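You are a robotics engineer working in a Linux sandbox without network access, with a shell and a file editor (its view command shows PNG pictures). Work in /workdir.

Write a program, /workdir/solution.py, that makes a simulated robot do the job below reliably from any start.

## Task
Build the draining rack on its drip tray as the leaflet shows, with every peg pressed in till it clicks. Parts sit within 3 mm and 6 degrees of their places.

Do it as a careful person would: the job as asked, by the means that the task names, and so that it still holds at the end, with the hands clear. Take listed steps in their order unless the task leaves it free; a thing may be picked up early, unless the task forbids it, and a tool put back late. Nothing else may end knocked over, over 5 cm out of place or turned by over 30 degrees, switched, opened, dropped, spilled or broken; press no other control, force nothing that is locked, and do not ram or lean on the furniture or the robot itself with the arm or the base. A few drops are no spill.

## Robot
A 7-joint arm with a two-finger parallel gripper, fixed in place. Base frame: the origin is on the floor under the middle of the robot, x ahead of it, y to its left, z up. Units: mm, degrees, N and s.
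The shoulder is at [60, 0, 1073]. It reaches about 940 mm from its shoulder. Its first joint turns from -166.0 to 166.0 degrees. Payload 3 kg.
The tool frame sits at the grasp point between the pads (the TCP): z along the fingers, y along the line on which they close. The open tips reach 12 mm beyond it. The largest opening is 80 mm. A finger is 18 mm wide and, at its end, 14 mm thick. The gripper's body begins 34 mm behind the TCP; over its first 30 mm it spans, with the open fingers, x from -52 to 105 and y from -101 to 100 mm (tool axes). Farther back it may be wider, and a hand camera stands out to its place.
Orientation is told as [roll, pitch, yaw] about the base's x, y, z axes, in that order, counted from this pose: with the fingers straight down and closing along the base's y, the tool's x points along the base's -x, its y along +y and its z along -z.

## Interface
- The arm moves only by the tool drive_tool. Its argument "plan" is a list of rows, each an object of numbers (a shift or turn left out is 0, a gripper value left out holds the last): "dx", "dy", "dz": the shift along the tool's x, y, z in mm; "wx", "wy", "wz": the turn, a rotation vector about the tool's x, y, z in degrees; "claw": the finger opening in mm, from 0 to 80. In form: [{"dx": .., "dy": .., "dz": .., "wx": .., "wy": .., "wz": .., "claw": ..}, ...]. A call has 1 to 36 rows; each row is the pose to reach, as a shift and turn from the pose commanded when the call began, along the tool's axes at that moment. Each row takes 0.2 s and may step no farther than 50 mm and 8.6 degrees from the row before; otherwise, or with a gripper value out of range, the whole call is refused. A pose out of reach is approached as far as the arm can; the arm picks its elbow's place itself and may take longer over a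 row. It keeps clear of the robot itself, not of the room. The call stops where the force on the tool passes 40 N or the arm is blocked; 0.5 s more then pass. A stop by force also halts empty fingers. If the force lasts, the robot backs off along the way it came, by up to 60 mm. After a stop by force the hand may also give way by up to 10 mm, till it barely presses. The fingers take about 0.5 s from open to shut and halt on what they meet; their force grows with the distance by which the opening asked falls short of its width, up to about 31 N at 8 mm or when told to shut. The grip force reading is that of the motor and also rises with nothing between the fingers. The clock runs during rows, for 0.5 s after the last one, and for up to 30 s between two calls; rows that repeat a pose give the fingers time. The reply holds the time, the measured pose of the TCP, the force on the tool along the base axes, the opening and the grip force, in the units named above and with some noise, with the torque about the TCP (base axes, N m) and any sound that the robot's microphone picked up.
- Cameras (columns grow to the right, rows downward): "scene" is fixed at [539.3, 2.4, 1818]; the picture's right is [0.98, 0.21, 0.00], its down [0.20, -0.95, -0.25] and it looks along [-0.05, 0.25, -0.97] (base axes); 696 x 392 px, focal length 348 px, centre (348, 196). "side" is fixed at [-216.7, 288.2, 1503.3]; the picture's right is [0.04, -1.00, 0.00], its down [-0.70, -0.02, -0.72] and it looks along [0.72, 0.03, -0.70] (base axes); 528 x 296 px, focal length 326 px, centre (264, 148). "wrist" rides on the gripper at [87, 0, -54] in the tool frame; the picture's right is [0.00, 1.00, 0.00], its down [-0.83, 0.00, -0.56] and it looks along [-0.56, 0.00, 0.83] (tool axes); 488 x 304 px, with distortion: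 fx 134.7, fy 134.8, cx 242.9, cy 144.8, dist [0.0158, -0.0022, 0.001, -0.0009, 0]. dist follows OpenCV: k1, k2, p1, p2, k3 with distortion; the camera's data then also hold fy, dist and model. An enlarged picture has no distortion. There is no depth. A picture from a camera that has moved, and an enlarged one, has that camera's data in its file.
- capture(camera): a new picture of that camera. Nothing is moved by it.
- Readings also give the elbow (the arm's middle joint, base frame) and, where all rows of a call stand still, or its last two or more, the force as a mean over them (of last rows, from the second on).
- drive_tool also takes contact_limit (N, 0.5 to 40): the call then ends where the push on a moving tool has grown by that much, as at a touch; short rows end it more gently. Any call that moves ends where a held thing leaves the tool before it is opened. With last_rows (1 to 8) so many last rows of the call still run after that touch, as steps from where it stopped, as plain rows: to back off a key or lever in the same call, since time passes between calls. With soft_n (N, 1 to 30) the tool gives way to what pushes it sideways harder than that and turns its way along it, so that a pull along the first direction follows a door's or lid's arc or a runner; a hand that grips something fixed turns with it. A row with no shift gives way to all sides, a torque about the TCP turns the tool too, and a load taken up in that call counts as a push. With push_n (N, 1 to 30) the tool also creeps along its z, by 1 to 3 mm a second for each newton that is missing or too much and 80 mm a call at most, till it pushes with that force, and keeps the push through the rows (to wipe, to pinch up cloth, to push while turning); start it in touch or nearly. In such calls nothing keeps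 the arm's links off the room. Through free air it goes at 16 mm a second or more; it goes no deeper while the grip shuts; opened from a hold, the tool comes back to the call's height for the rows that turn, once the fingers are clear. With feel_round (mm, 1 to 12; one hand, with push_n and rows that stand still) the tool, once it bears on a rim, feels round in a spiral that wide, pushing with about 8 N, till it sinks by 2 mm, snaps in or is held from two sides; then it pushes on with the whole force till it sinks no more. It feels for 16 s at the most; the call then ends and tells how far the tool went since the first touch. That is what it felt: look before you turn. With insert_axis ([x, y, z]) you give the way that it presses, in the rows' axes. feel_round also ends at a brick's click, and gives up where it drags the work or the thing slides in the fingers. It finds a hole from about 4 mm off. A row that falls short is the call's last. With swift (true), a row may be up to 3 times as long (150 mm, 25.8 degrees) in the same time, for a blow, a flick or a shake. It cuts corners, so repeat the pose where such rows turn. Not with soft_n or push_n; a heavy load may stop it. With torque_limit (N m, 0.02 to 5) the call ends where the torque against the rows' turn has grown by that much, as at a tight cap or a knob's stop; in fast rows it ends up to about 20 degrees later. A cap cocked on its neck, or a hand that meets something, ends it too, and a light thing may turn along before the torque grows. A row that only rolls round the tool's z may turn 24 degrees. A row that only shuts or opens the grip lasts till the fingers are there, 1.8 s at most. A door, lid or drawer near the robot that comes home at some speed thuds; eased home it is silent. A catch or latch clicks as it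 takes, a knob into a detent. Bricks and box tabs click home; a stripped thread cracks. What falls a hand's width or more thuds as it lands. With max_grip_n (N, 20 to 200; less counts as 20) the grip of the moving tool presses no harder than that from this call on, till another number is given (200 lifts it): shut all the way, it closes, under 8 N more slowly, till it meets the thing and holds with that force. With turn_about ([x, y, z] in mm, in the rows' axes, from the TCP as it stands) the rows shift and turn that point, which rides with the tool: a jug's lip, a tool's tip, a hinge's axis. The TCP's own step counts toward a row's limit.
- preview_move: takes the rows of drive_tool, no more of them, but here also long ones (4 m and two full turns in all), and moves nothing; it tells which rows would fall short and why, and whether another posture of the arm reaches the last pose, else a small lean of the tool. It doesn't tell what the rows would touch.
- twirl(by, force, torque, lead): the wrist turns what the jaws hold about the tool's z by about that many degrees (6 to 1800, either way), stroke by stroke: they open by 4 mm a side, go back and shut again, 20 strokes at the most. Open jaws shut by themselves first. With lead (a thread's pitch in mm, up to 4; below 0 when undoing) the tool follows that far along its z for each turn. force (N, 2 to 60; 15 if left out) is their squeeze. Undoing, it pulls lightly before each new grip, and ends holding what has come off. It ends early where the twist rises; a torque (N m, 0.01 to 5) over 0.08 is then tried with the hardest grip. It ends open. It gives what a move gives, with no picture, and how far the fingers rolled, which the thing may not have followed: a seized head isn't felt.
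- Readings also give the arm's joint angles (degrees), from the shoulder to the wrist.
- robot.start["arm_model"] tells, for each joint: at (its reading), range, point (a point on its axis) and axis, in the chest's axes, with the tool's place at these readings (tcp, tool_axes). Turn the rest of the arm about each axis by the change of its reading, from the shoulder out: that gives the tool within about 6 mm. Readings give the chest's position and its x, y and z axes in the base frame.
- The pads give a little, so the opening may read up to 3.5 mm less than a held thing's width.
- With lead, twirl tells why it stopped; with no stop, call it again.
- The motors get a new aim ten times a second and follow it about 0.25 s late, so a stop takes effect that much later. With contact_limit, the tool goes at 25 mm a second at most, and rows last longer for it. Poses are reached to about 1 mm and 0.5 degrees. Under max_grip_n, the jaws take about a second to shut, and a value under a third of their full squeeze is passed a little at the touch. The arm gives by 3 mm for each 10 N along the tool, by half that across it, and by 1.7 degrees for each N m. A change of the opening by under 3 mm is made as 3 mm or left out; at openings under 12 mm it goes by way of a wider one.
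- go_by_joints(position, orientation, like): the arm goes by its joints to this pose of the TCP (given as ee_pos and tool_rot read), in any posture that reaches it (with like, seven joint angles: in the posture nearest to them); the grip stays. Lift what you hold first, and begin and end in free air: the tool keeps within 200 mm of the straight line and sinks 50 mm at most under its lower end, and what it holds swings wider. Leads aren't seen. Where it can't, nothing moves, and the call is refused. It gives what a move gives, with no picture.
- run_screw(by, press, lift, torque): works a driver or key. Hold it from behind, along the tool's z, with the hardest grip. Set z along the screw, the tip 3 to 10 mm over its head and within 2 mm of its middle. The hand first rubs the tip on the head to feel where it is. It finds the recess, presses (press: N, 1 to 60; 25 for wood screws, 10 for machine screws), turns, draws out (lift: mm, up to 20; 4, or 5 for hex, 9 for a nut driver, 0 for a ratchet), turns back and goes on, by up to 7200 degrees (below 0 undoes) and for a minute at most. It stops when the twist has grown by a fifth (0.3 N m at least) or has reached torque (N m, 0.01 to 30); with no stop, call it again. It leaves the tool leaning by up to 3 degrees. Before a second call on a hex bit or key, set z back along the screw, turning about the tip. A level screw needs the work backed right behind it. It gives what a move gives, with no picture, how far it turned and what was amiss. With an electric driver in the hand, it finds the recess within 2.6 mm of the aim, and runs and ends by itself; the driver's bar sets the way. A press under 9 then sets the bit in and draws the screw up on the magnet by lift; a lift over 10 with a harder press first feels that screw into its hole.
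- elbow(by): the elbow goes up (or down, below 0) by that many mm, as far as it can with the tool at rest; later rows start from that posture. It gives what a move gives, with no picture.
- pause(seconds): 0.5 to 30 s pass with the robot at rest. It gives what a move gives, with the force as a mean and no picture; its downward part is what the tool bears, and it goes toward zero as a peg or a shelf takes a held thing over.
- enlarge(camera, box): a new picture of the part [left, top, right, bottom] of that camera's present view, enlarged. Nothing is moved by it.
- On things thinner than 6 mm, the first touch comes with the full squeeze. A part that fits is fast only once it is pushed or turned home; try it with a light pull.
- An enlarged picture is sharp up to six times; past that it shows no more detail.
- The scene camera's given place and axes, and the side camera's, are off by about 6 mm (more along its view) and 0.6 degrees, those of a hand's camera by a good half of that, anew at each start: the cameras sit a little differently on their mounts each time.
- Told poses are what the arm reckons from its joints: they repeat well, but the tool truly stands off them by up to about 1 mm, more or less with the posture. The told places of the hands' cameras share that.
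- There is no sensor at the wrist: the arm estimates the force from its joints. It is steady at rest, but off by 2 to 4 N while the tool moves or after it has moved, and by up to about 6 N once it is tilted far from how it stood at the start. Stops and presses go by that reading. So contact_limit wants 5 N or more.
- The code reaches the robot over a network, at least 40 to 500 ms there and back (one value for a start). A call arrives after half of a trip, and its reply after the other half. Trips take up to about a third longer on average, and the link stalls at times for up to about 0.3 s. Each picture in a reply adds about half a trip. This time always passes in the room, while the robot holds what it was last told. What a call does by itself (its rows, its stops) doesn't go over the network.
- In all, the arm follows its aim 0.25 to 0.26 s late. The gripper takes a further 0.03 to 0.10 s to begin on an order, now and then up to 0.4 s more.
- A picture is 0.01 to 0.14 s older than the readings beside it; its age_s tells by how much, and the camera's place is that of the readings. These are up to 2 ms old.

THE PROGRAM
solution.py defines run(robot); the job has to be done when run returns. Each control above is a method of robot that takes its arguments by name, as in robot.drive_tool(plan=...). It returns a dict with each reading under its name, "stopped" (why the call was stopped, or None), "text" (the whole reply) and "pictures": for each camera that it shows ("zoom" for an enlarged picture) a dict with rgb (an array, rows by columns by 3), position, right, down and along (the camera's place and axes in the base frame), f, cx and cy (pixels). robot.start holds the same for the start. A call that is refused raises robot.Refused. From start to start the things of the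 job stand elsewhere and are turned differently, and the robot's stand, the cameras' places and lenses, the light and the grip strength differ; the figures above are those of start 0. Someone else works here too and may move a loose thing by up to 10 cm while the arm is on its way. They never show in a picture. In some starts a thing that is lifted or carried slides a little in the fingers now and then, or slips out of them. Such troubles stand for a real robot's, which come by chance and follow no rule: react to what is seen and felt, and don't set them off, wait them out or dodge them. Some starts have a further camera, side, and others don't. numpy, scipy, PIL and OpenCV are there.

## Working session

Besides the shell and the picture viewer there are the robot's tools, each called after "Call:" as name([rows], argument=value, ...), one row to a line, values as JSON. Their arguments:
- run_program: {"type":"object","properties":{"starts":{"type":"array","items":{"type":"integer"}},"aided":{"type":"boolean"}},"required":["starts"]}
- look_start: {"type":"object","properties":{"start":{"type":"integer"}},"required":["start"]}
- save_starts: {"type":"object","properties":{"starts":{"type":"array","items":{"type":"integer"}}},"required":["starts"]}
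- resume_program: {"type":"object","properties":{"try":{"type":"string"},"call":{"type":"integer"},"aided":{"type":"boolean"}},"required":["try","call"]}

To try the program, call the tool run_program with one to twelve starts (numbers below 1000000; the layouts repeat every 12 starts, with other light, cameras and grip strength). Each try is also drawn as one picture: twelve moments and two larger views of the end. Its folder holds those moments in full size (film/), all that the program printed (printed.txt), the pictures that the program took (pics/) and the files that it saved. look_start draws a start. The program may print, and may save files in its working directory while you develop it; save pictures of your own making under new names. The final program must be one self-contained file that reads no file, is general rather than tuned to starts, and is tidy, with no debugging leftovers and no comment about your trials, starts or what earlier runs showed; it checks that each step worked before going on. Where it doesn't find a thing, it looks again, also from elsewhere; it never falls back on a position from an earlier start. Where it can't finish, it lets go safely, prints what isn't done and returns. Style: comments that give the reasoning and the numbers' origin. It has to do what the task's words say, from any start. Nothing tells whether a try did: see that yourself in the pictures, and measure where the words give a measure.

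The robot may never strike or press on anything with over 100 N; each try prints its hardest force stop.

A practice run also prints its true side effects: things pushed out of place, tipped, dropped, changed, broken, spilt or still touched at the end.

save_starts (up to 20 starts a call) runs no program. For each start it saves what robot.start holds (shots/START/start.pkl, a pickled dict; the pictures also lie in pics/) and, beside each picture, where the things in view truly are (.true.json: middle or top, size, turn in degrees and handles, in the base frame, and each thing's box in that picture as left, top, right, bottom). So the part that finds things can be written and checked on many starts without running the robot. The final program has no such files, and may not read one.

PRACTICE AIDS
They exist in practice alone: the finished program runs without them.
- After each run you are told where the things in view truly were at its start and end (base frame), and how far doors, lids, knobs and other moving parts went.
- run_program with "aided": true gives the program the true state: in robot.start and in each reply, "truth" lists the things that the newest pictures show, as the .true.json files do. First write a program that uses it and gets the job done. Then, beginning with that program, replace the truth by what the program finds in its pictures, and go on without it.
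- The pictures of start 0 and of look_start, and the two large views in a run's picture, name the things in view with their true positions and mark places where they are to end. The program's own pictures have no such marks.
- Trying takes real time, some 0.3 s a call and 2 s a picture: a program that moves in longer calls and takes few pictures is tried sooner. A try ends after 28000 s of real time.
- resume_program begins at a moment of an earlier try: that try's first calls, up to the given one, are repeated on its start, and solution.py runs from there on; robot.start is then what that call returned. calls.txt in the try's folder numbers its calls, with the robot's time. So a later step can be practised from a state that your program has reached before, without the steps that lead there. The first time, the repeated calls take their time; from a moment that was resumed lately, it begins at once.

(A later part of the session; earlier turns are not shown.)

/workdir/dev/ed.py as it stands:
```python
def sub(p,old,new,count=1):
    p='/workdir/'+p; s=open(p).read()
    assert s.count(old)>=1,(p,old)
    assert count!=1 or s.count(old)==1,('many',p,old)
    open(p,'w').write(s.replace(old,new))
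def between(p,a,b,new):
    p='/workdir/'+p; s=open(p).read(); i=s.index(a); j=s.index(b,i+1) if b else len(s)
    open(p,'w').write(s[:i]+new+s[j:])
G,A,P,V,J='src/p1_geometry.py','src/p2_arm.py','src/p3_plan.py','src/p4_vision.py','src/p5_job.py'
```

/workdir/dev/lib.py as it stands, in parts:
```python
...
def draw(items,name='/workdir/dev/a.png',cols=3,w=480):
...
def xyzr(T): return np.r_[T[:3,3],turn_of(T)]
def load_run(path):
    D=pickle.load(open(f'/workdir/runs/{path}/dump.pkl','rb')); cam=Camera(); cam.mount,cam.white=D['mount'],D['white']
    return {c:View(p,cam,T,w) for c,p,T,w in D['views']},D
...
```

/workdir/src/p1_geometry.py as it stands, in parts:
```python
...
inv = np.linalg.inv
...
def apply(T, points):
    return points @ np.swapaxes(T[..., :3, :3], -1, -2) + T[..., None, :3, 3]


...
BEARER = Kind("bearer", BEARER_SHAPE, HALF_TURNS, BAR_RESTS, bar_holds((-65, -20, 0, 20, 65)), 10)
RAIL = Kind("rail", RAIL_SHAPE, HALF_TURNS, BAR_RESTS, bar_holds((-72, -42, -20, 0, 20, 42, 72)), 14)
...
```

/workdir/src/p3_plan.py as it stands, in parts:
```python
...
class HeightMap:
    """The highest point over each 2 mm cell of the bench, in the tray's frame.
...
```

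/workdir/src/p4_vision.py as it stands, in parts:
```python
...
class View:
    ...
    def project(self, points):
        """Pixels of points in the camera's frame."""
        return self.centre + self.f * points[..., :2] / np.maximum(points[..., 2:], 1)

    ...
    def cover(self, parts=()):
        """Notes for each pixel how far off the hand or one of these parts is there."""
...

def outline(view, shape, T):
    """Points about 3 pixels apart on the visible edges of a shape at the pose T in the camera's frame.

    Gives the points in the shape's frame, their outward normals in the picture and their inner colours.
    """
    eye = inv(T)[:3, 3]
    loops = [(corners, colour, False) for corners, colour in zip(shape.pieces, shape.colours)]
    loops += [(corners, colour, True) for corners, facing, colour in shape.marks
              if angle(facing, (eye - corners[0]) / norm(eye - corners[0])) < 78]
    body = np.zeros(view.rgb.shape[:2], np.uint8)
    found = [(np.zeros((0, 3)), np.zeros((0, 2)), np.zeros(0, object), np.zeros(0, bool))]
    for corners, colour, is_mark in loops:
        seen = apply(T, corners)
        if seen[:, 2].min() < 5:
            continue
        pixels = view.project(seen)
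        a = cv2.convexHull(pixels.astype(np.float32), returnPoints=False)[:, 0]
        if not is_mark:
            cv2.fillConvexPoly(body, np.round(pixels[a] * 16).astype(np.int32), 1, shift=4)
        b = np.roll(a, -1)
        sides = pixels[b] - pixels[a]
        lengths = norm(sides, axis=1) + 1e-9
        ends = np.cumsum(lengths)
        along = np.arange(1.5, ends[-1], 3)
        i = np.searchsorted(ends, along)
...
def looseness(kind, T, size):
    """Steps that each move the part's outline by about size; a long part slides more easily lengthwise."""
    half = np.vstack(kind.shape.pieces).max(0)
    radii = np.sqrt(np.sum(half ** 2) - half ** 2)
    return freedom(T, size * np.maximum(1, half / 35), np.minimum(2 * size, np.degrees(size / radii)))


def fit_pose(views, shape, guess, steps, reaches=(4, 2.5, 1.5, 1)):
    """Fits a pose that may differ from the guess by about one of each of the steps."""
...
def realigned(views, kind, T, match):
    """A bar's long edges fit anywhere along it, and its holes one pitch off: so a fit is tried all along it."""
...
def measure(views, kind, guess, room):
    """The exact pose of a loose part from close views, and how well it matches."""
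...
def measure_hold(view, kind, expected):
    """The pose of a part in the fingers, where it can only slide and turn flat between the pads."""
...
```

Call:
run_program(starts=[8400,8401,8402,8403,8404,8405,8406,8407,8408,8409,8410,8411], aided=true)

```text
start 8400: the program ran to its end; ended at 781 s after 617 calls; force stops 0; side effects: none; picture: runs/039_start8400/film.png
truly, at the start (base frame, mm): short bearer middle [463.0, 209.0, 758.0], turned -41.0 degrees; short bearer middle [412.0, 467.0, 758.0], turned -129.0 degrees; peg rail middle [332.0, 516.0, 758.0], turned 45.0 degrees; peg rail middle [227.0, 596.0, 740.0], turned 45.0 degrees; cutlery pot middle [573.0, 44.0, 790.0], turned 45.0 degrees; cutlery divider middle [855.0, -1.0, 799.0], turned -140.0 degrees; plate peg middle [643.0, 49.0, 785.0], turned -45.0 degrees; plate peg middle [682.0, 88.0, 785.0], turned -45.0 degrees; plate peg middle [721.0, 127.0, 785.0], turned -45.0 degrees; plate peg middle [760.0, 166.0, 785.0], turned -45.0 degrees; plate peg middle [679.0, 14.0, 785.0], turned -45.0 degrees; plate peg middle [718.0, 53.0, 785.0], turned -45.0 degrees; plate peg middle [757.0, 92.0, 785.0], turned -45.0 degrees; plate peg middle [796.0, 131.0, 785.0], turned -45.0 degrees; tall glass peg middle [799.0, 205.0, 810.0], turned -45.0 degrees; tall glass peg middle [834.0, 170.0, 810.0], turned -45.0 degrees
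truly, at the end (base frame, mm): short bearer middle [600.0, 271.0, 765.0], turned 45.0 degrees; short bearer middle [469.0, 401.0, 765.0], turned -135.0 degrees; peg rail middle [564.0, 365.0, 777.0], turned -45.0 degrees; peg rail middle [505.0, 306.0, 777.0], turned -45.0 degrees; cutlery pot middle [688.0, 245.0, 797.0], turned 55.0 degrees; cutlery divider middle [687.0, 245.0, 810.0], turned -137.0 degrees; plate peg middle [520.0, 410.0, 816.0], turned -3.0 degrees; plate peg middle [579.0, 351.0, 815.0], turned 54.0 degrees; plate peg middle [460.0, 350.0, 815.0], turned -10.0 degrees; plate peg middle [520.0, 291.0, 815.0], turned 32.0 degrees; plate peg middle [549.0, 380.0, 815.0], turned -75.0 degrees; plate peg middle [609.0, 321.0, 816.0], turned -94.0 degrees; plate peg middle [490.0, 321.0, 815.0], turned -52.0 degrees; plate peg middle [550.0, 261.0, 815.0], turned -26.0 degrees; tall glass peg middle [602.0, 191.0, 817.0], turned -46.0 degrees; tall glass peg middle [636.0, 157.0, 817.0], turned -57.0 degrees
bearer: it has slid too far in the fingers
The rack is built, and every peg has clicked.

start 8401: the program ran to its end; ended at 878 s after 682 calls; force stops 0; side effects: none; picture: runs/039_start8401/film.png
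truly, at the start (base frame, mm): short bearer middle [325.0, 566.0, 758.0], turned 45.0 degrees; short bearer middle [286.0, 605.0, 758.0], turned 45.0 degrees; peg rail middle [262.0, 658.0, 758.0], turned 45.0 degrees; peg rail middle [145.0, 665.0, 758.0], turned -107.0 degrees; cutlery pot middle [873.0, 253.0, 790.0], turned 102.0 degrees; cutlery divider middle [711.0, 166.0, 799.0], turned 122.0 degrees; plate peg middle [573.0, 191.0, 785.0], turned -45.0 degrees; plate peg middle [612.0, 230.0, 785.0], turned -45.0 degrees; plate peg middle [651.0, 269.0, 785.0], turned -45.0 degrees; plate peg middle [689.0, 308.0, 785.0], turned -45.0 degrees; plate peg middle [608.0, 156.0, 785.0], turned -45.0 degrees; plate peg middle [647.0, 194.0, 785.0], turned -45.0 degrees; plate peg middle [686.0, 233.0, 785.0], turned -45.0 degrees; plate peg middle [725.0, 272.0, 785.0], turned -45.0 degrees; tall glass peg middle [728.0, 346.0, 810.0], turned -45.0 degrees; tall glass peg middle [764.0, 311.0, 810.0], turned -45.0 degrees
truly, at the end (base frame, mm): short bearer middle [528.0, 412.0, 765.0], turned 45.0 degrees; short bearer middle [398.0, 543.0, 765.0], turned 45.0 degrees; peg rail middle [493.0, 507.0, 777.0], turned -45.0 degrees; peg rail middle [432.0, 448.0, 777.0], turned -45.0 degrees; cutlery pot middle [618.0, 386.0, 797.0], turned 99.0 degrees; cutlery divider middle [617.0, 386.0, 810.0], turned 132.0 degrees; plate peg middle [449.0, 552.0, 815.0], turned -5.0 degrees; plate peg middle [508.0, 492.0, 815.0], turned 0.0 degrees; plate peg middle [388.0, 493.0, 815.0], turned 16.0 degrees; plate peg middle [447.0, 433.0, 815.0], turned 33.0 degrees; plate peg middle [478.0, 522.0, 815.0], turned -90.0 degrees; plate peg middle [538.0, 463.0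, 815.0], turned 11.0 degrees; plate peg middle [418.0, 463.0, 815.0], turned 39.0 degrees; plate peg middle [477.0, 403.0, 816.0], turned -6.0 degrees; tall glass peg middle [531.0, 333.0, 817.0], turned -27.0 degrees; tall glass peg middle [565.0, 299.0, 817.0], turned -71.0 degrees
bearer: it slipped out of the fingers
rail: it is no longer where it was
rail: it is no longer where it was
rail: it is no longer where it was
rail: it is no longer where it was
rail: it is no longer where it was
rail: it is no longer where it was
The rack is built, and every peg has clicked.

start 8402: the program ran to its end; ended at 777 s after 600 calls; force stops 0; side effects: none; picture: runs/039_start8402/film.png
truly, at the start (base frame, mm): short bearer middle [396.0, 566.0, 758.0], turned 45.0 degrees; short bearer middle [357.0, 605.0, 758.0], turned 45.0 degrees; peg rail middle [332.0, 658.0, 758.0], turned 45.0 degrees; peg rail middle [233.0, 692.0, 758.0], turned -113.0 degrees; cutlery pot middle [938.0, 231.0, 790.0], turned 151.0 degrees; cutlery divider middle [797.0, 64.0, 799.0], turned -60.0 degrees; plate peg middle [643.0, 191.0, 785.0], turned -45.0 degrees; plate peg middle [682.0, 230.0, 785.0], turned -45.0 degrees; plate peg middle [721.0, 269.0, 785.0], turned -45.0 degrees; plate peg middle [760.0, 308.0, 785.0], turned -45.0 degrees; plate peg middle [679.0, 156.0, 785.0], turned -45.0 degrees; plate peg middle [718.0, 194.0, 785.0], turned -45.0 degrees; plate peg middle [757.0, 233.0, 785.0], turned -45.0 degrees; plate peg middle [796.0, 272.0, 785.0], turned -45.0 degrees; tall glass peg middle [799.0, 346.0, 810.0], turned -45.0 degrees; tall glass peg middle [834.0, 311.0, 810.0], turned -45.0 degrees
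truly, at the end (base frame, mm): short bearer middle [470.0, 542.0, 765.0], turned 45.0 degrees; short bearer middle [600.0, 412.0, 765.0], turned 45.0 degrees; peg rail middle [565.0, 507.0, 777.0], turned 135.0 degrees; peg rail middle [505.0, 447.0, 777.0], turned -45.0 degrees; cutlery pot middle [688.0, 386.0, 797.0], turned -168.0 degrees; cutlery divider middle [687.0, 386.0, 810.0], turned -46.0 degrees; plate peg middle [521.0, 552.0, 815.0], turned -18.0 degrees; plate peg middle [580.0, 492.0, 815.0], turned -79.0 degrees; plate peg middle [460.0, 492.0, 815.0], turned 0.0 degrees; plate peg middle [520.0, 432.0, 815.0], turned 34.0 degrees; plate peg middle [550.0, 522.0, 815.0], turned 61.0 degrees; plate peg middle [610.0, 462.0, 815.0], turned -76.0 degrees; plate peg middle [490.0, 462.0, 815.0], turned 11.0 degrees; plate peg middle [549.0, 402.0, 815.0], turned -64.0 degrees; tall glass peg middle [601.0, 333.0, 817.0], turned -25.0 degrees; tall glass peg middle [636.0, 298.0, 817.0], turned -68.0 degrees
pot: it slipped out of the fingers
pot: it is no longer where it was
The rack is built, and every peg has clicked.

start 8403: the program ran to its end; ended at 689 s after 584 calls; force stops 0; side effects: none; picture: runs/039_start8403/film.png
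truly, at the start (base frame, mm): short bearer middle [396.0, 566.0, 758.0], turned 45.0 degrees; short bearer middle [357.0, 605.0, 758.0], turned 45.0 degrees; peg rail middle [322.0, 702.0, 758.0], turned 30.0 degrees; peg rail middle [358.0, 450.0, 758.0], turned 133.0 degrees; cutlery pot middle [568.0, 213.0, 790.0], turned -14.0 degrees; cutlery divider middle [783.0, 176.0, 799.0], turned -87.0 degrees; plate peg middle [643.0, 191.0, 785.0], turned -45.0 degrees; plate peg middle [682.0, 230.0, 785.0], turned -45.0 degrees; plate peg middle [721.0, 269.0, 785.0], turned -45.0 degrees; plate peg middle [760.0, 308.0, 785.0], turned -45.0 degrees; plate peg middle [679.0, 156.0, 785.0], turned -45.0 degrees; plate peg middle [718.0, 194.0, 785.0], turned -45.0 degrees; plate peg middle [757.0, 233.0, 785.0], turned -45.0 degrees; plate peg middle [796.0, 272.0, 785.0], turned -45.0 degrees; tall glass peg middle [799.0, 346.0, 810.0], turned -45.0 degrees; tall glass peg middle [834.0, 311.0, 810.0], turned -45.0 degrees
truly, at the end (base frame, mm): short bearer middle [469.0, 540.0, 765.0], turned 46.0 degrees; short bearer middle [600.0, 411.0, 765.0], turned 46.0 degrees; peg rail middle [505.0, 446.0, 777.0], turned 135.0 degrees; peg rail middle [564.0, 505.0, 777.0], turned 136.0 degrees; cutlery pot middle [688.0, 386.0, 797.0], turned -21.0 degrees; cutlery divider middle [687.0, 385.0, 810.0], turned -44.0 degrees; plate peg middle [519.0, 550.0, 815.0], turned -2.0 degrees; plate peg middle [579.0, 491.0, 815.0], turned 57.0 degrees; plate peg middle [460.0, 490.0, 815.0], turned 7.0 degrees; plate peg middle [520.0, 431.0, 815.0], turned 36.0 degrees; plate peg middle [549.0, 520.0, 815.0], turned 16.0 degrees; plate peg middle [609.0, 461.0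, 815.0], turned 14.0 degrees; plate peg middle [490.0, 461.0, 815.0], turned -123.0 degrees; plate peg middle [550.0, 402.0, 815.0], turned -4.0 degrees; tall glass peg middle [602.0, 331.0, 817.0], turned -24.0 degrees; tall glass peg middle [637.0, 297.0, 817.0], turned -7.0 degrees
The rack is built, and every peg has clicked.

start 8404: the program ran to its end; ended at 729 s after 609 calls; force stops 0; side effects: none; picture: runs/039_start8404/film.png
truly, at the start (base frame, mm): short bearer middle [356.0, 687.0, 758.0], turned 50.0 degrees; short bearer middle [359.0, 470.0, 758.0], turned 42.0 degrees; peg rail middle [368.0, 552.0, 758.0], turned 45.0 degrees; peg rail middle [329.0, 590.0, 758.0], turned 45.0 degrees; cutlery pot middle [947.0, 103.0, 790.0], turned 141.0 degrees; cutlery divider middle [863.0, 75.0, 799.0], turned -102.0 degrees; plate peg middle [679.0, 85.0, 785.0], turned -45.0 degrees; plate peg middle [718.0, 124.0, 785.0], turned -45.0 degrees; plate peg middle [757.0, 163.0, 785.0], turned -45.0 degrees; plate peg middle [796.0, 202.0, 785.0], turned -45.0 degrees; plate peg middle [714.0, 49.0, 785.0], turned -45.0 degrees; plate peg middle [753.0, 88.0, 785.0], turned -45.0 degrees; plate peg middle [792.0, 127.0, 785.0], turned -45.0 degrees; plate peg middle [831.0, 166.0, 785.0], turned -45.0 degrees; tall glass peg middle [834.0, 240.0, 810.0], turned -45.0 degrees; tall glass peg middle [870.0, 205.0, 810.0], turned -45.0 degrees
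truly, at the end (base frame, mm): short bearer middle [502.0, 432.0, 765.0], turned 46.0 degrees; short bearer middle [634.0, 304.0, 765.0], turned 46.0 degrees; peg rail middle [539.0, 337.0, 777.0], turned -44.0 degrees; peg rail middle [598.0, 398.0, 777.0], turned -44.0 degrees; cutlery pot middle [723.0, 280.0, 797.0], turned -90.0 degrees; cutlery divider middle [723.0, 279.0, 810.0], turned -44.0 degrees; plate peg middle [553.0, 442.0, 815.0], turned -6.0 degrees; plate peg middle [613.0, 383.0, 815.0], turned -54.0 degrees; plate peg middle [493.0, 381.0, 815.0], turned 1.0 degrees; plate peg middle [554.0, 323.0, 815.0], turned -44.0 degrees; plate peg middle [583.0, 412.0, 815.0], turned -46.0 degrees; plate peg middle [643.0, 354.0, 815.0], turned -64.0 degrees; plate peg middle [524.0, 352.0, 816.0], turned -44.0 degrees; plate peg middle [584.0, 293.0, 815.0], turned -133.0 degrees; tall glass peg middle [638.0, 224.0, 817.0], turned -46.0 degrees; tall glass peg middle [672.0, 191.0, 817.0], turned 2.0 degrees
The rack is built, and every peg has clicked.

start 8405: the program ran to its end; ended at 718 s after 597 calls; force stops 0; side effects: none; picture: runs/039_start8405/film.png
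truly, at the start (base frame, mm): short bearer middle [342.0, 250.0, 758.0], turned 143.0 degrees; short bearer middle [251.0, 499.0, 758.0], turned 45.0 degrees; peg rail middle [197.0, 520.0, 758.0], turned 46.0 degrees; peg rail middle [122.0, 624.0, 743.0], turned -136.0 degrees; cutlery pot middle [827.0, 90.0, 790.0], turned -90.0 degrees; cutlery divider middle [801.0, -51.0, 749.0], turned -147.0 degrees; plate peg middle [537.0, 85.0, 785.0], turned -45.0 degrees; plate peg middle [576.0, 124.0, 785.0], turned -45.0 degrees; plate peg middle [615.0, 163.0, 785.0], turned -45.0 degrees; plate peg middle [654.0, 202.0, 785.0], turned -45.0 degrees; plate peg middle [573.0, 49.0, 785.0], turned -45.0 degrees; plate peg middle [612.0, 88.0, 785.0], turned -45.0 degrees; plate peg middle [651.0, 127.0, 785.0], turned -45.0 degrees; plate peg middle [689.0, 166.0, 785.0], turned -45.0 degrees; tall glass peg middle [693.0, 240.0, 810.0], turned -45.0 degrees; tall glass peg middle [728.0, 205.0, 810.0], turned -45.0 degrees
truly, at the end (base frame, mm): short bearer middle [363.0, 437.0, 765.0], turned -135.0 degrees; short bearer middle [493.0, 307.0, 765.0], turned 45.0 degrees; peg rail middle [458.0, 401.0, 777.0], turned 135.0 degrees; peg rail middle [398.0, 342.0, 777.0], turned -45.0 degrees; cutlery pot middle [582.0, 280.0, 797.0], turned -81.0 degrees; cutlery divider middle [581.0, 279.0, 810.0], turned 44.0 degrees; plate peg middle [414.0, 446.0, 816.0], turned -9.0 degrees; plate peg middle [473.0, 387.0, 815.0], turned -45.0 degrees; plate peg middle [354.0, 386.0, 815.0], turned -62.0 degrees; plate peg middle [413.0, 327.0, 816.0], turned -47.0 degrees; plate peg middle [443.0, 416.0, 815.0], turned 12.0 degrees; plate peg middle [503.0, 357.0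, 815.0], turned -98.0 degrees; plate peg middle [383.0, 357.0, 815.0], turned -57.0 degrees; plate peg middle [443.0, 297.0, 815.0], turned -30.0 degrees; tall glass peg middle [496.0, 226.0, 817.0], turned -19.0 degrees; tall glass peg middle [530.0, 192.0, 817.0], turned -63.0 degrees
The rack is built, and every peg has clicked.

start 8406: the program ran to its end; ended at 762 s after 566 calls; force stops 0; side effects: none; picture: runs/039_start8406/film.png
truly, at the start (base frame, mm): short bearer middle [391.0, 323.0, 758.0], turned -39.0 degrees; short bearer middle [357.0, 534.0, 758.0], turned 45.0 degrees; peg rail middle [332.0, 587.0, 758.0], turned 45.0 degrees; peg rail middle [262.0, 619.0, 758.0], turned 65.0 degrees; cutlery pot middle [921.0, 120.0, 790.0], turned -43.0 degrees; cutlery divider middle [739.0, -28.0, 799.0], turned 57.0 degrees; plate peg middle [643.0, 120.0, 785.0], turned -45.0 degrees; plate peg middle [682.0, 159.0, 785.0], turned -45.0 degrees; plate peg middle [721.0, 198.0, 785.0], turned -45.0 degrees; plate peg middle [760.0, 237.0, 785.0], turned -45.0 degrees; plate peg middle [679.0, 85.0, 785.0], turned -45.0 degrees; plate peg middle [718.0, 124.0, 785.0], turned -45.0 degrees; plate peg middle [757.0, 163.0, 785.0], turned -45.0 degrees; plate peg middle [796.0, 202.0, 785.0], turned -45.0 degrees; tall glass peg middle [799.0, 276.0, 810.0], turned -45.0 degrees; tall glass peg middle [834.0, 240.0, 810.0], turned -45.0 degrees
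truly, at the end (base frame, mm): short bearer middle [599.0, 342.0, 765.0], turned 45.0 degrees; short bearer middle [468.0, 472.0, 765.0], turned 45.0 degrees; peg rail middle [564.0, 437.0, 777.0], turned -45.0 degrees; peg rail middle [504.0, 378.0, 777.0], turned -45.0 degrees; cutlery pot middle [688.0, 316.0, 797.0], turned 10.0 degrees; cutlery divider middle [687.0, 315.0, 810.0], turned 44.0 degrees; plate peg middle [519.0, 482.0, 815.0], turned -11.0 degrees; plate peg middle [579.0, 422.0, 815.0], turned 16.0 degrees; plate peg middle [459.0, 422.0, 815.0], turned -1.0 degrees; plate peg middle [518.0, 363.0, 815.0], turned -48.0 degrees; plate peg middle [549.0, 452.0, 815.0], turned -99.0 degrees; plate peg middle [608.0, 393.0, 815.0], turned -85.0 degrees; plate peg middle [489.0, 393.0, 815.0], turned -57.0 degrees; plate peg middle [548.0, 333.0, 815.0], turned -60.0 degrees; tall glass peg middle [601.0, 262.0, 817.0], turned -15.0 degrees; tall glass peg middle [636.0, 228.0, 817.0], turned -63.0 degrees
rail: it is no longer where it was
The rack is built, and every peg has clicked.

start 8407: the program ran to its end; ended at 683 s after 551 calls; force stops 0; side effects: none; picture: runs/039_start8407/film.png
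truly, at the start (base frame, mm): short bearer middle [351.0, 293.0, 758.0], turned 140.0 degrees; short bearer middle [244.0, 518.0, 758.0], turned -129.0 degrees; peg rail middle [234.0, 581.0, 758.0], turned 45.0 degrees; peg rail middle [169.0, 673.0, 752.0], turned -145.0 degrees; cutlery pot middle [827.0, 116.0, 790.0], turned -165.0 degrees; cutlery divider middle [666.0, 13.0, 799.0], turned 83.0 degrees; plate peg middle [573.0, 120.0, 785.0], turned -45.0 degrees; plate peg middle [612.0, 159.0, 785.0], turned -45.0 degrees; plate peg middle [651.0, 198.0, 785.0], turned -45.0 degrees; plate peg middle [689.0, 237.0, 785.0], turned -45.0 degrees; plate peg middle [608.0, 85.0, 785.0], turned -45.0 degrees; plate peg middle [647.0, 124.0, 785.0], turned -45.0 degrees; plate peg middle [686.0, 163.0, 785.0], turned -45.0 degrees; plate peg middle [725.0, 202.0, 785.0], turned -45.0 degrees; tall glass peg middle [728.0, 276.0, 810.0], turned -45.0 degrees; tall glass peg middle [764.0, 240.0, 810.0], turned -45.0 degrees
truly, at the end (base frame, mm): short bearer middle [528.0, 342.0, 765.0], turned -135.0 degrees; short bearer middle [398.0, 473.0, 765.0], turned -135.0 degrees; peg rail middle [493.0, 437.0, 777.0], turned 135.0 degrees; peg rail middle [434.0, 378.0, 777.0], turned -45.0 degrees; cutlery pot middle [617.0, 317.0, 797.0], turned -159.0 degrees; cutlery divider middle [617.0, 316.0, 810.0], turned 135.0 degrees; plate peg middle [449.0, 482.0, 815.0], turned -1.0 degrees; plate peg middle [508.0, 423.0, 815.0], turned 14.0 degrees; plate peg middle [389.0, 422.0, 815.0], turned -4.0 degrees; plate peg middle [448.0, 363.0, 815.0], turned 39.0 degrees; plate peg middle [478.0, 452.0, 816.0], turned -11.0 degrees; plate peg middle [538.0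, 393.0, 815.0], turned -87.0 degrees; plate peg middle [419.0, 393.0, 815.0], turned 15.0 degrees; plate peg middle [478.0, 333.0, 815.0], turned -62.0 degrees; tall glass peg middle [531.0, 262.0, 817.0], turned -20.0 degrees; tall glass peg middle [565.0, 228.0, 817.0], turned -64.0 degrees
The rack is built, and every peg has clicked.

start 8408: the program ran to its end; ended at 618 s after 548 calls; force stops 0; side effects: none; picture: runs/039_start8408/film.png
truly, at the start (base frame, mm): short bearer middle [431.0, 530.0, 758.0], turned 45.0 degrees; short bearer middle [456.0, 308.0, 758.0], turned -32.0 degrees; peg rail middle [368.0, 622.0, 758.0], turned 45.0 degrees; peg rail middle [277.0, 614.0, 758.0], turned -136.0 degrees; cutlery pot middle [853.0, 163.0, 790.0], turned -14.0 degrees; cutlery divider middle [768.0, 75.0, 799.0], turned 116.0 degrees; plate peg middle [679.0, 156.0, 785.0], turned -45.0 degrees; plate peg middle [718.0, 194.0, 785.0], turned -45.0 degrees; plate peg middle [757.0, 233.0, 785.0], turned -45.0 degrees; plate peg middle [796.0, 272.0, 785.0], turned -45.0 degrees; plate peg middle [714.0, 120.0, 785.0], turned -45.0 degrees; plate peg middle [753.0, 159.0, 785.0], turned -45.0 degrees; plate peg middle [792.0, 198.0, 785.0], turned -45.0 degrees; plate peg middle [831.0, 237.0, 785.0], turned -45.0 degrees; tall glass peg middle [834.0, 311.0, 810.0], turned -45.0 degrees; tall glass peg middle [870.0, 276.0, 810.0], turned -45.0 degrees
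truly, at the end (base frame, mm): short bearer middle [505.0, 507.0, 765.0], turned 45.0 degrees; short bearer middle [635.0, 377.0, 765.0], turned 45.0 degrees; peg rail middle [600.0, 472.0, 777.0], turned -45.0 degrees; peg rail middle [540.0, 413.0, 777.0], turned 135.0 degrees; cutlery pot middle [723.0, 352.0, 797.0], turned -11.0 degrees; cutlery divider middle [723.0, 351.0, 810.0], turned 135.0 degrees; plate peg middle [555.0, 517.0, 815.0], turned -14.0 degrees; plate peg middle [615.0, 458.0, 815.0], turned 29.0 degrees; plate peg middle [496.0, 458.0, 815.0], turned -19.0 degrees; plate peg middle [555.0, 398.0, 815.0], turned 40.0 degrees; plate peg middle [585.0, 487.0, 815.0], turned -56.0 degrees; plate peg middle [645.0, 428.0, 815.0], turned -28.0 degrees; plate peg middle [526.0, 428.0, 815.0], turned -60.0 degrees; plate peg middle [585.0, 368.0, 815.0], turned -61.0 degrees; tall glass peg middle [636.0, 298.0, 817.0], turned -20.0 degrees; tall glass peg middle [670.0, 263.0, 817.0], turned -4.0 degrees
The rack is built, and every peg has clicked.

start 8409: the program ran to its end; ended at 823 s after 571 calls; force stops 0; side effects: none; picture: runs/039_start8409/film.png
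truly, at the start (base frame, mm): short bearer middle [395.0, 313.0, 758.0], turned -42.0 degrees; short bearer middle [237.0, 558.0, 758.0], turned 51.0 degrees; peg rail middle [368.0, 552.0, 758.0], turned 45.0 degrees; peg rail middle [329.0, 590.0, 758.0], turned 45.0 degrees; cutlery pot middle [932.0, 62.0, 790.0], turned 120.0 degrees; cutlery divider middle [738.0, -1.0, 799.0], turned -155.0 degrees; plate peg middle [679.0, 85.0, 785.0], turned -45.0 degrees; plate peg middle [718.0, 124.0, 785.0], turned -45.0 degrees; plate peg middle [757.0, 163.0, 785.0], turned -45.0 degrees; plate peg middle [796.0, 202.0, 785.0], turned -45.0 degrees; plate peg middle [714.0, 49.0, 785.0], turned -45.0 degrees; plate peg middle [753.0, 88.0, 785.0], turned -45.0 degrees; plate peg middle [792.0, 127.0, 785.0], turned -45.0 degrees; plate peg middle [831.0, 166.0, 785.0], turned -45.0 degrees; tall glass peg middle [834.0, 240.0, 810.0], turned -45.0 degrees; tall glass peg middle [870.0, 205.0, 810.0], turned -45.0 degrees
truly, at the end (base frame, mm): short bearer middle [634.0, 307.0, 765.0], turned 45.0 degrees; short bearer middle [504.0, 437.0, 765.0], turned 45.0 degrees; peg rail middle [599.0, 402.0, 777.0], turned -45.0 degrees; peg rail middle [539.0, 342.0, 777.0], turned -45.0 degrees; cutlery pot middle [724.0, 281.0, 797.0], turned 172.0 degrees; cutlery divider middle [723.0, 281.0, 810.0], turned -136.0 degrees; plate peg middle [554.0, 447.0, 815.0], turned 6.0 degrees; plate peg middle [614.0, 387.0, 815.0], turned 50.0 degrees; plate peg middle [494.0, 387.0, 815.0], turned -13.0 degrees; plate peg middle [554.0, 327.0, 815.0], turned -90.0 degrees; plate peg middle [584.0, 417.0, 815.0], turned -155.0 degrees; plate peg middle [643.0, 357.0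, 815.0], turned -81.0 degrees; plate peg middle [524.0, 357.0, 815.0], turned 20.0 degrees; plate peg middle [583.0, 298.0, 816.0], turned -134.0 degrees; tall glass peg middle [637.0, 227.0, 817.0], turned -47.0 degrees; tall glass peg middle [671.0, 193.0, 817.0], turned -59.0 degrees
rail: it is no longer where it was
The rack is built, and every peg has clicked.

start 8410: the program ran to its end; ended at 688 s after 599 calls; force stops 0; side effects: rack divider on the floor; picture: runs/039_start8410/film.png
truly, at the start (base frame, mm): short bearer middle [361.0, 389.0, 758.0], turned 45.0 degrees; short bearer middle [322.0, 428.0, 758.0], turned 45.0 degrees; peg rail middle [297.0, 481.0, 758.0], turned 45.0 degrees; peg rail middle [258.0, 520.0, 758.0], turned 45.0 degrees; cutlery pot middle [817.0, -59.0, 790.0], turned 60.0 degrees; cutlery divider middle [665.0, -93.0, 799.0], turned -89.0 degrees; plate peg middle [608.0, 14.0, 785.0], turned -45.0 degrees; plate peg middle [647.0, 53.0, 785.0], turned -45.0 degrees; plate peg middle [686.0, 92.0, 785.0], turned -45.0 degrees; plate peg middle [725.0, 131.0, 785.0], turned -45.0 degrees; plate peg middle [643.0, -21.0, 785.0], turned -45.0 degrees; plate peg middle [682.0, 18.0, 785.0], turned -45.0 degrees; plate peg middle [721.0, 57.0, 785.0], turned -45.0 degrees; plate peg middle [760.0, 95.0, 785.0], turned -45.0 degrees; tall glass peg middle [764.0, 170.0, 810.0], turned -45.0 degrees; tall glass peg middle [799.0, 134.0, 810.0], turned -45.0 degrees
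truly, at the end (base frame, mm): short bearer middle [434.0, 366.0, 765.0], turned 45.0 degrees; short bearer middle [564.0, 236.0, 765.0], turned 45.0 degrees; peg rail middle [469.0, 272.0, 777.0], turned -45.0 degrees; peg rail middle [528.0, 330.0, 777.0], turned -45.0 degrees; cutlery pot middle [652.0, 210.0, 797.0], turned 80.0 degrees; cutlery divider middle [655.0, -81.0, 19.0], turned -45.0 degrees; plate peg middle [484.0, 375.0, 815.0], turned -1.0 degrees; plate peg middle [543.0, 316.0, 816.0], turned 26.0 degrees; plate peg middle [424.0, 316.0, 815.0], turned -66.0 degrees; plate peg middle [483.0, 257.0, 815.0], turned 33.0 degrees; plate peg middle [514.0, 345.0, 815.0], turned -103.0 degrees; plate peg middle [573.0, 286.0, 816.0], turned -105.0 degrees; plate peg middle [454.0, 286.0, 815.0], turned -79.0 degrees; plate peg middle [513.0, 227.0, 815.0], turned -68.0 degrees; tall glass peg middle [764.0, 170.0, 810.0], turned -45.0 degrees; tall glass peg middle [799.0, 134.0, 810.0], turned -45.0 degrees
bearer: it is no longer where it was
divider: it slipped out of the fingers
divider: it was not found
divider: it was not found
divider: it was not found
Stopped: a divider could not be brought to its place
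Not in place: 1 x divider, 2 x tall peg

start 8411: the program ran to its end; ended at 782 s after 552 calls; force stops 0; side effects: none; picture: runs/039_start8411/film.png
truly, at the start (base frame, mm): short bearer middle [327.0, 269.0, 758.0], turned -56.0 degrees; short bearer middle [295.0, 409.0, 758.0], turned -133.0 degrees; peg rail middle [297.0, 481.0, 758.0], turned 45.0 degrees; peg rail middle [190.0, 537.0, 756.0], turned 77.0 degrees; cutlery pot middle [702.0, -122.0, 790.0], turned 165.0 degrees; cutlery divider middle [769.0, -30.0, 799.0], turned -18.0 degrees; plate peg middle [608.0, 14.0, 785.0], turned -45.0 degrees; plate peg middle [647.0, 53.0, 785.0], turned -45.0 degrees; plate peg middle [686.0, 92.0, 785.0], turned -45.0 degrees; plate peg middle [725.0, 131.0, 785.0], turned -45.0 degrees; plate peg middle [643.0, -21.0, 785.0], turned -45.0 degrees; plate peg middle [682.0, 18.0, 785.0], turned -45.0 degrees; plate peg middle [721.0, 57.0, 785.0], turned -45.0 degrees; plate peg middle [760.0, 95.0, 785.0], turned -45.0 degrees; tall glass peg middle [764.0, 170.0, 810.0], turned -45.0 degrees; tall glass peg middle [799.0, 134.0, 810.0], turned -45.0 degrees
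truly, at the end (base frame, mm): short bearer middle [563.0, 236.0, 765.0], turned -135.0 degrees; short bearer middle [434.0, 366.0, 765.0], turned -135.0 degrees; peg rail middle [528.0, 331.0, 777.0], turned -45.0 degrees; peg rail middle [468.0, 271.0, 777.0], turned -45.0 degrees; cutlery pot middle [653.0, 211.0, 797.0], turned -169.0 degrees; cutlery divider middle [653.0, 209.0, 810.0], turned 42.0 degrees; plate peg middle [484.0, 376.0, 815.0], turned -1.0 degrees; plate peg middle [543.0, 316.0, 815.0], turned -64.0 degrees; plate peg middle [424.0, 316.0, 815.0], turned -68.0 degrees; plate peg middle [483.0, 257.0, 815.0], turned 30.0 degrees; plate peg middle [514.0, 346.0, 815.0], turned 30.0 degrees; plate peg middle [573.0, 286.0, 815.0], turned 43.0 degrees; plate peg middle [453.0, 286.0, 815.0], turned 39.0 degrees; plate peg middle [513.0, 226.0, 815.0], turned -7.0 degrees; tall glass peg middle [566.0, 156.0, 817.0], turned -43.0 degrees; tall glass peg middle [600.0, 122.0, 817.0], turned -55.0 degrees
The rack is built, and every peg has clicked.
```

```bash
cd /workdir; grep -n "BRING divider" runs/039_start8410/log.txt; awk '/BRING divider/{f=1} f' runs/039_start8410/log.txt | cut -c1-200 | head -12; echo; grep -E "BRING|DROP|TROUBLE|see |PLAN|OBST|hold" runs/039_start8401/log.txt | cut -c1-190 | awk '/BRING bearer/{f=1} f' | head -44
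```

```text
143:469   549 BRING divider seat 13
469   549 BRING divider seat 13
473   553   see divider True [ 396.7 -158.6   47.2] up[-0.0, 0.01, 1.0] s0.97 d0.97 n379 c0.87 ERR[ 1.2  0.5 -0.4] tilt 0/0 yaw -44.2/-44 v044_divider
474   553 PLAN divider lean 0>0 grip [-0. -0. 47.] open 38 FINAL [172.6  44.8  58. ] up[0.0, 0.0, 1.0]
483   562        [] z 958.3 F [1.6, 1.8, 0.8] w 0.0 ['stopped in row 3: the held thing left the tool; the commanded pose is now the measured one']
483   563 TROUBLE ('it slipped out of the fingers',) [ 396.6 -158.8  206.9] up[-0.01, -0.0, -1.0] [-5.9, 18.0, -2.9, 112.1, 0.9, 49.4, 20.0] ['0.92']
484   563        [] z 955.2 F [-0.2, 0.7, 2.9] w 80.0 ['heard: thud, thud']
487   566   see divider False [ 384.7 -161.    47. ] up[0.0, 0.0, 1.0] s0.25 d0.25 n383 c0.08 ERR[  1.1  -4.7 779.4] tilt 0/95 yaw -35.0/0 v045_divider
491   570 cands divider []
495   574 cands divider []
505   584   SQUARE [ 32. -14.  27. 138.   8.  56.  -6.] [ 58. -13.   2. 138.   1.  55.  -1.] None
508   587 cands divider [('0.16', [140, -59, 68])]
516   595   SQUARE [ 33.  12. -21. 108.   5.  61. -43.] [ 13.  12.   1. 108.  -0.  60. -40.] None

 54    88 BRING bearer seat 0
 58    92   see bearer True [-215.1  -34.5    6. ] up[-0.0, 0.0, 1.0] s0.85 d0.82 n1141 c0.75 ERR[-0.2  1.   0.1] tilt 0/0 v007_bearer
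 59    92 PLAN bearer lean 0>0 grip [-0.  0.  3.] open 44 FINAL [92.  0. 13.] up[0.0, 0.0, 1.0]
 68   106 TROUBLE ('it slipped out of the fingers',) [-214.8  -34.3   49.6] up[-0.0, -0.0, -1.0] [66.3, 39.0, 3.4, 104.2, -3.9, 36.9, 27.2] ['0.52']
 73   111   see bearer False [-213.2  -34.2    3. ] up[-0.0, 1.0, -0.0] s0.52 d0.41 n1098 c0.40 ERR[ 17.3 -17.2   0.1] tilt 90/90 v008_bearer
 81   120   see bearer True [-239.1  -35.9    3. ] up[-0.0, 1.0, 0.0] s0.89 d0.73 n1118 c0.72 ERR[-2.2 -0.   0.1] tilt 90/90 v009_bearer
 82   120 PLAN none
 82   120 BRING bearer seat 0
 86   125   see bearer True [-160.3  -34.5    6. ] up[-0.0, 0.0, 1.0] s0.87 d0.80 n1092 c0.75 ERR[-0.4  1.3  0.1] tilt 0/0 v010_bearer
 87   125 PLAN bearer lean 0>0 grip [-0.  0.  3.] open 44 FINAL [92.  0. 13.] up[0.0, 0.0, 1.0]
 98   141   hold d [ 0.6 -0.5  0.1] [-0.  -0.4  0.1] s0.94 d0.90 fits1 n 405 w 19.6 ERR[ 0.2  1.  -0.3] tilt 1/0 EXP[ 0.3  1.8 -0.3] tilt 0/0 v011_hold
107   150   see bearer True [91.5  0.4 13. ] up[0.0, 0.0, 1.0] s0.92 d0.88 n992 c0.64 ERR[-0.4  1.2  0.1] tilt 0/0 v012_bearer
107   150 BRING bearer seat 1
111   156   see bearer True [-239.4  -34.2    3. ] up[-0.0, 1.0, 0.0] s0.93 d0.86 n1144 c0.71 ERR[-1.3  1.3  0.1] tilt 90/90 v013_bearer
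112   156 PLAN none
112   156 PLAN bearer lean 45>45 grip [-65. -10.   0.] open 50 VIA [-225. -110.   73.] up[-1.0, 0.0, 0.0]
112   156 PLAN bearer lean 45>45 grip [-65. -10.   0.] open 50 VIA [-225. -110.   73.] up[-1.0, 0.0, 0.0]
112   156 PLAN bearer lean 45>45 grip [-65. -10.   0.] open 50 VIA [-225. -110.   73.] up[-1.0, 0.0, 0.0]
112   156 PLAN bearer lean 45>45 grip [-65. -10.   0.] open 50 VIA [-225. -110.   73.] up[-1.0, 0.0, 0.0]
112   156 PLAN bearer lean 45>45 grip [-65. -10.   0.] open 50 VIA [-225. -110.   73.] up[-1.0, 0.0, 0.0]
112   156 PLAN bearer lean 45>45 grip [-65. -10.   0.] open 50 VIA [-225. -110.   73.] up[-1.0, 0.0, 0.0]
112   156 PLAN bearer lean 45>45 grip [-65. -10.   0.] open 50 VIA [-225. -110.   73.] up[-1.0, 0.0, 0.0]
112   156 PLAN none
112   156 PLAN bearer lean 30>60 grip [-20.  10.   0.] open 50 VIA [-195.  -95.   73.] up[-1.0, 0.0, 0.0]
112   156 OBSTACLES [('rail', '[-270.2  -14.3    6. ]')]
112   156 BRING rail aside
116   177   see rail True [-270.1  -14.2    6. ] up[0.0, -0.0, 1.0] s1.00 d1.00 n1210 c0.90 ERR[-0.9  1.1  0.1] tilt 0/0 v014_rail
117   177 PLAN rail lean 15>15 grip [-72.   0.  13.] open 44 VIA [ 105. -155.    6.] up[0.0, 0.0, 1.0]
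120   183 TROUBLE ('it is no longer where it was',) [-270.1   50.5   49.2] up[-0.26, 0.01, -0.97] [68.8, 50.2, 2.7, 87.6, -16.6, 29.5, 38.6] ['0.77']
125   190   see rail True [-270.1  -14.4    6. ] up[0.0, -0.0, 1.0] s0.98 d0.99 n1222 c0.90 ERR[-1.   1.   0.1] tilt 0/0 v015_rail
126   190 PLAN rail lean 15>15 grip [-72.   0.  13.] open 44 VIA [ 105. -155.    6.] up[0.0, 0.0, 1.0]
129   196 TROUBLE ('it is no longer where it was',) [-270.4   50.4   48.8] up[-0.26, 0.0, -0.97] [69.4, 50.3, 2.0, 87.4, -16.1, 29.8, 38.6] ['0.76']
134   201   see rail True [-270.3  -14.4    6. ] up[-0.0, 0.0, 1.0] s0.99 d0.99 n1223 c0.90 ERR[-1.2  1.2  0.1] tilt 0/0 v016_rail
135   201 PLAN rail lean 15>15 grip [-72.   0.  13.] open 44 VIA [ 105. -155.    6.] up[0.0, 0.0, 1.0]
138   207 TROUBLE ('it is no longer where it was',) [-270.9   50.2   47.9] up[-0.26, -0.0, -0.97] [68.7, 50.4, 2.9, 87.3, -17.5, 29.8, 39.5] ['0.76']
143   212   see rail True [-270.   -14.4    6. ] up[0.0, -0.0, 1.0] s0.97 d0.98 n1229 c0.89 ERR[-1.   1.   0.1] tilt 0/0 v017_rail
144   212 PLAN rail lean 15>15 grip [-72.   0.  13.] open 44 VIA [ 105. -155.    6.] up[0.0, 0.0, 1.0]
147   218 TROUBLE ('it is no longer where it was',) [-270.1   49.9   49.2] up[-0.26, 0.0, -0.97] [68.8, 50.1, 2.7, 87.7, -16.9, 29.4, 38.9] ['0.76']
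152   224   see rail True [-269.9  -14.3    6. ] up[-0.0, 0.0, 1.0] s0.99 d0.99 n1210 c0.89 ERR[-0.8  1.   0.1] tilt 0/0 v018_rail
153   224 PLAN rail lean 15>15 grip [-72.   0.  13.] open 44 VIA [ 105. -155.    6.] up[0.0, 0.0, 1.0]
156   230 TROUBLE ('it is no longer where it was',) [-270.2   50.5   48.7] up[-0.26, 0.0, -0.97] [68.1, 50.4, 3.5, 87.3, -18.0, 30.0, 39.8] ['0.76']
161   235   see rail True [-270.2  -14.4    6. ] up[0.0, -0.0, 1.0] s0.99 d0.99 n1224 c0.90 ERR[-1.1  1.1  0.1] tilt 0/0 v019_rail
162   235 PLAN rail lean 15>15 grip [-72.   0.  13.] open 44 VIA [ 105. -155.    6.] up[0.0, 0.0, 1.0]
165   241 TROUBLE ('it is no longer where it was',) [-270.2   50.    48.1] up[-0.26, 0.0, -0.97] [68.5, 50.4, 3.0, 87.4, -17.3, 29.8, 39.0] ['0.76']
```

```bash
cd /workdir; for s in 8402 8406 8409 8410 8400; do echo $s; grep -E "TROUBLE|see |PLAN|hold" runs/039_start$s/log.txt | grep -B2 -A3 -E "no longer|too far" | cut -c1-175 | head -8; done; cd dev; cat > t_last.py <<'E'
from lib import *
V,D=load_run('039_start8401'); v=V[120]; v.cover([])
r=[r for r in D['rec'] if r['what']=='measure' and r['calls'][-1]<=116][-1]
vs=[V[c] for c in r['calls']]
for x in vs: x.cover([])
T0,m=measure(vs,RAIL,r['guess'],HeightMap(D['tray'],[]))
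T,m=fit_pose([v],RAIL.shape,T0,np.diag((2,2,.3,.3,.3,1))); print(xyzr(inv(T0)@T),m.support,m.detail,m.length)
T2,m=realigned([v],RAIL,T,m); print(xyzr(inv(T0)@T2),m.support,m.detail,m.length)
draw([(v,[(RAIL.shape,T0)]),(v,[(RAIL.shape,T2)])],cols=2,w=488)
E
python3 t_last.py
```

```text
8402
428   562   see pot True [460.4 112.8  35.1] up[0.01, 0.0, 1.0] s0.88 d0.86 n666 c0.67 ERR[ 0.3 -0.4 -3. ] tilt 0/0 v036_pot
429   562 PLAN pot lean 50>50 grip [ 4.3 -2.5 36. ] open 79 VIA [-210. -125.   38.] up[0.0, 0.0, 1.0]
432   568 TROUBLE ('it is no longer where it was',) [453.1  86.1 104.8] up[-0.76, 0.0, -0.65] [-1.2, 70.5, 25.3, 62.7, -2.4, 3.5, -29.4] ['0.44']
437   574   see pot True [460.4 112.6  38.2] up[0.01, -0.0, 1.0] s0.88 d0.86 n672 c0.48 ERR[ 0.2 -0.6  0.1] tilt 0/0 v037_pot
438   574 PLAN pot lean 45>45 grip [ 2.1 -2.1 39. ] open 79 VIA [-210. -125.   38.] up[0.0, 0.0, 1.0]
451   597   hold d [-0.6  0.8 -0.3] [ 0.  -0.2 -0. ] s0.91 d0.89 fits1 n 191 w 54.6 ERR[-0.3  1.1  0.5] tilt 0/1 EXP[ 0.5  0.9 -0.1] tilt 0/1 v038_hold
8406
111   178   see rail True [-270.4  -15.1    6.1] up[0.0, -0.0, 1.0] s0.89 d0.92 n1309 c0.87 ERR[-0.2 -0.  -0.4] tilt 0/0 v013_rail
112   178 PLAN rail lean 0>0 grip [-0.  0.  3.] open 44 FINAL [-0.  42.5 25. ] up[0.0, 0.0, 1.0]
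115   182 TROUBLE ('it is no longer where it was',) [-270.5  -15.3   45.4] up[0.0, 0.0, -1.0] [54.2, 40.3, 11.5, 103.9, -12.0, 37.0, 27.5] ['0.29']
120   188   see rail False [-289.4  -59.8    6. ] up[-0.0, -0.0, -1.0] s0.28 d0.39 n1234 c0.13 ERR[ 24.8 -50.2  -0.5] tilt 180/0 v014_rail
129   201   see rail True [-188.6  -67.8    6. ] up[-0.0, 0.0, 1.0] s0.93 d0.96 n1292 c0.84 ERR[-0.7 -0.2 -0.5] tilt 0/0 v015_rail
130   201 PLAN rail lean 0>0 grip [-0.  0.  3.] open 44 FINAL [-0.  42.5 25. ] up[0.0, 0.0, 1.0]
8409
114   197   see rail True [-270.1  -15.2    6. ] up[0.0, -0.0, 1.0] s0.91 d0.95 n1282 c0.89 ERR[-1.4  0.1  0.4] tilt 0/0 v013_rail
115   197 PLAN rail lean 0>0 grip [-0.  0.  3.] open 44 FINAL [ 0.  42.5 25. ] up[0.0, 0.0, 1.0]
118   202 TROUBLE ('it is no longer where it was',) [-269.9  -14.7   43.9] up[-0.0, 0.0, -1.0] [61.1, 37.6, -0.2, 107.9, 0.3, 34.3, 15.7] ['0.27']
123   209   see rail False [-298.1  -15.2    6. ] up[-0.0, 0.0, 1.0] s0.32 d0.31 n1314 c0.24 ERR[ 17.7 -18.    0.4] tilt 0/0 v014_rail
131   220   see rail True [-218.4   16.8    6. ] up[-0.0, 0.0, 1.0] s0.95 d0.97 n1266 c0.87 ERR[-1.3  0.1  0.4] tilt 0/0 v015_rail
132   220 PLAN rail lean 0>0 grip [-0.  0.  3.] open 44 FINAL [ 0.  42.5 25. ] up[0.0, 0.0, 1.0]
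8410
 86   128   see bearer True [-160.3  -35.5    6. ] up[-0.0, 0.0, 1.0] s0.91 d0.84 n1043 c0.76 ERR[-0.7 -0.  -0.6] tilt 0/0 v010_bearer
 87   128 PLAN bearer lean 0>0 grip [-0.  0.  8.] open 44 FINAL [-92.   0.  13.] up[0.0, 0.0, 1.0]
 90   132 TROUBLE ('it is no longer where it was',) [-161.   -36.    44.3] up[0.0, 0.0, -1.0] [46.6, 22.0, 5.0, 138.1, -4.9, 20.2, 11.0] ['0.25']
 95   137   see bearer False [-187.   -24.7    6. ] up[0.0, -0.0, 1.0] s0.45 d0.38 n1092 c0.29 ERR[  7.2 -20.5  -0.6] tilt 0/0 v011_bearer
103   147   see bearer True [-206.6  -15.4    6. ] up[0.0, -0.0, 1.0] s0.90 d0.83 n1093 c0.76 ERR[-0.1 -0.  -0.6] tilt 0/0 v012_bearer
104   147 PLAN bearer lean 0>0 grip [-0.  0.  8.] open 44 FINAL [-92.   0.  13.] up[0.0, 0.0, 1.0]
8400
 63   109 PLAN bearer lean 0>0 grip [-0.  0.  3.] open 30 FINAL [92. -0. 13.] up[0.0, 0.0, 1.0]
 74   127   hold d [-85.2   0.2   0. ] [-0.1  0.1 -0.1] s0.91 d0.91 fits32 n 66 w 19.8 ERR[61.6 61.6 -0.3] tilt 0/0 EXP[ 1.4  1.4 -0.2] tilt 0/0 v008_hold
 74   127 TROUBLE ('it has slid too far in the fingers',) [91.8  0.4 53.1] up[0.0, -0.0, -1.0] [20.4, 33.4, 6.2, 114.5, -6.5, 32.6, -13.7] ['0.41']
 78   135   hold d [84.5 -0.6  1.2] [ 0.2  0.  -0. ] s0.97 d0.95 fits32 n 294 w 19.8 ERR[ 1.9  1.5 -1.1] tilt 0/0 EXP[61.1 61.8  0.4] tilt 0/0 v009_hold
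 88   147   see bearer True [-330.   -36.2    6. ] up[-0.0, 0.0, 1.0] s0.85 d0.81 n1073 c0.66 ERR[ 0.8  0.3 -0.4] tilt 0/0 v010_bearer
 89   147 PLAN bearer lean 0>0 grip [-0.  0.  3.] open 44 FINAL [92. -0. 13.] up[0.0, 0.0, 1.0]
[-0.87 -0.45 -0.1   0.02  0.05  0.03] 0.47985128 0.6096702728091261 313
[41.14 -0.53 -0.1  -0.16  0.05  0.06] 0.9647064 0.9363841641781873 531
```

View /workdir/dev/a.png

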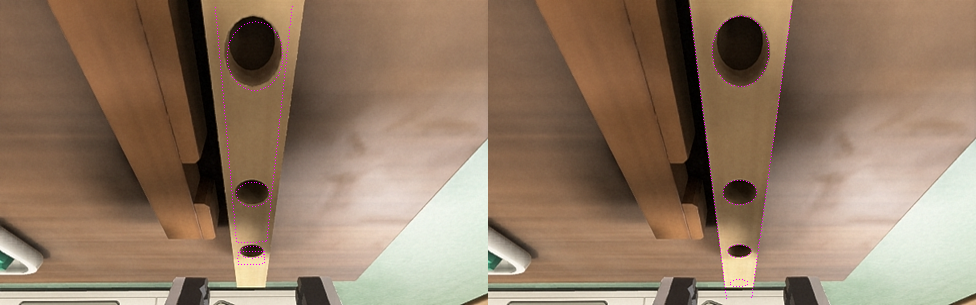

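```bash
cd /workdir/dev; python3 - <<'E'
from ed import *
sub(V,'''        seen = apply(T, corners)
        if seen[:, 2].min() < 5:
            continue
        pixels = view.project(seen)
''','''        corners = clipped(corners, apply(T, corners)[:, 2] - 20)  # the end of a bar may lie behind the camera
        if not len(corners):
            continue
        seen = apply(T, corners)
        pixels = view.project(seen)
''')
sub(V,'''def outline(view, shape, T):''','''def clipped(corners, depths):
    """Points that span the part of a convex body in which these depths of its corners are above 0."""
    kept = depths > 0
    share = depths[kept, None] / (depths[kept, None] - depths[~kept])
    cuts = corners[kept, None] + share[..., None] * (corners[~kept] - corners[kept, None])
    return np.vstack([corners[kept], cuts.reshape(-1, 3)])


def outline(view, shape, T):''')
E
python3 t_last.py; cat > t_h4.py <<'E'
from lib import *
V,D=load_run('039_start8400'); r=[r for r in D['rec'] if r['what']=='hold'][0]; v=V[r['calls'][0]]; v.cover([])
T0=r['guess']; T,m=measure_hold(v,BEARER,T0); print(xyzr(inv(T0)@T),m.support,m.detail,m.length)
T1,m=fit_pose([v],BEARER.shape,T0,looseness(BEARER,T0,1)); print(xyzr(inv(T0)@T1),m.support,m.detail,m.length)
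draw([(v,[(BEARER.shape,T0)]),(v,[(BEARER.shape,T)])],cols=2,w=488)
E
python3 t_h4.py
```

```text
[-0.86 -0.54 -0.06 -0.    0.01  0.06] 0.9995197 0.9996728469283958 519
[-0.86 -0.54 -0.06 -0.    0.01  0.06] 0.9995197 0.9996728469283958 519
[85.16  0.19 -0.02  0.06  0.14  0.07] 0.90909094 0.9081189581339778 66
[ 1.18 -0.18 -0.24  0.11  0.06  0.13] 0.8269939 0.7303492637565839 355
```

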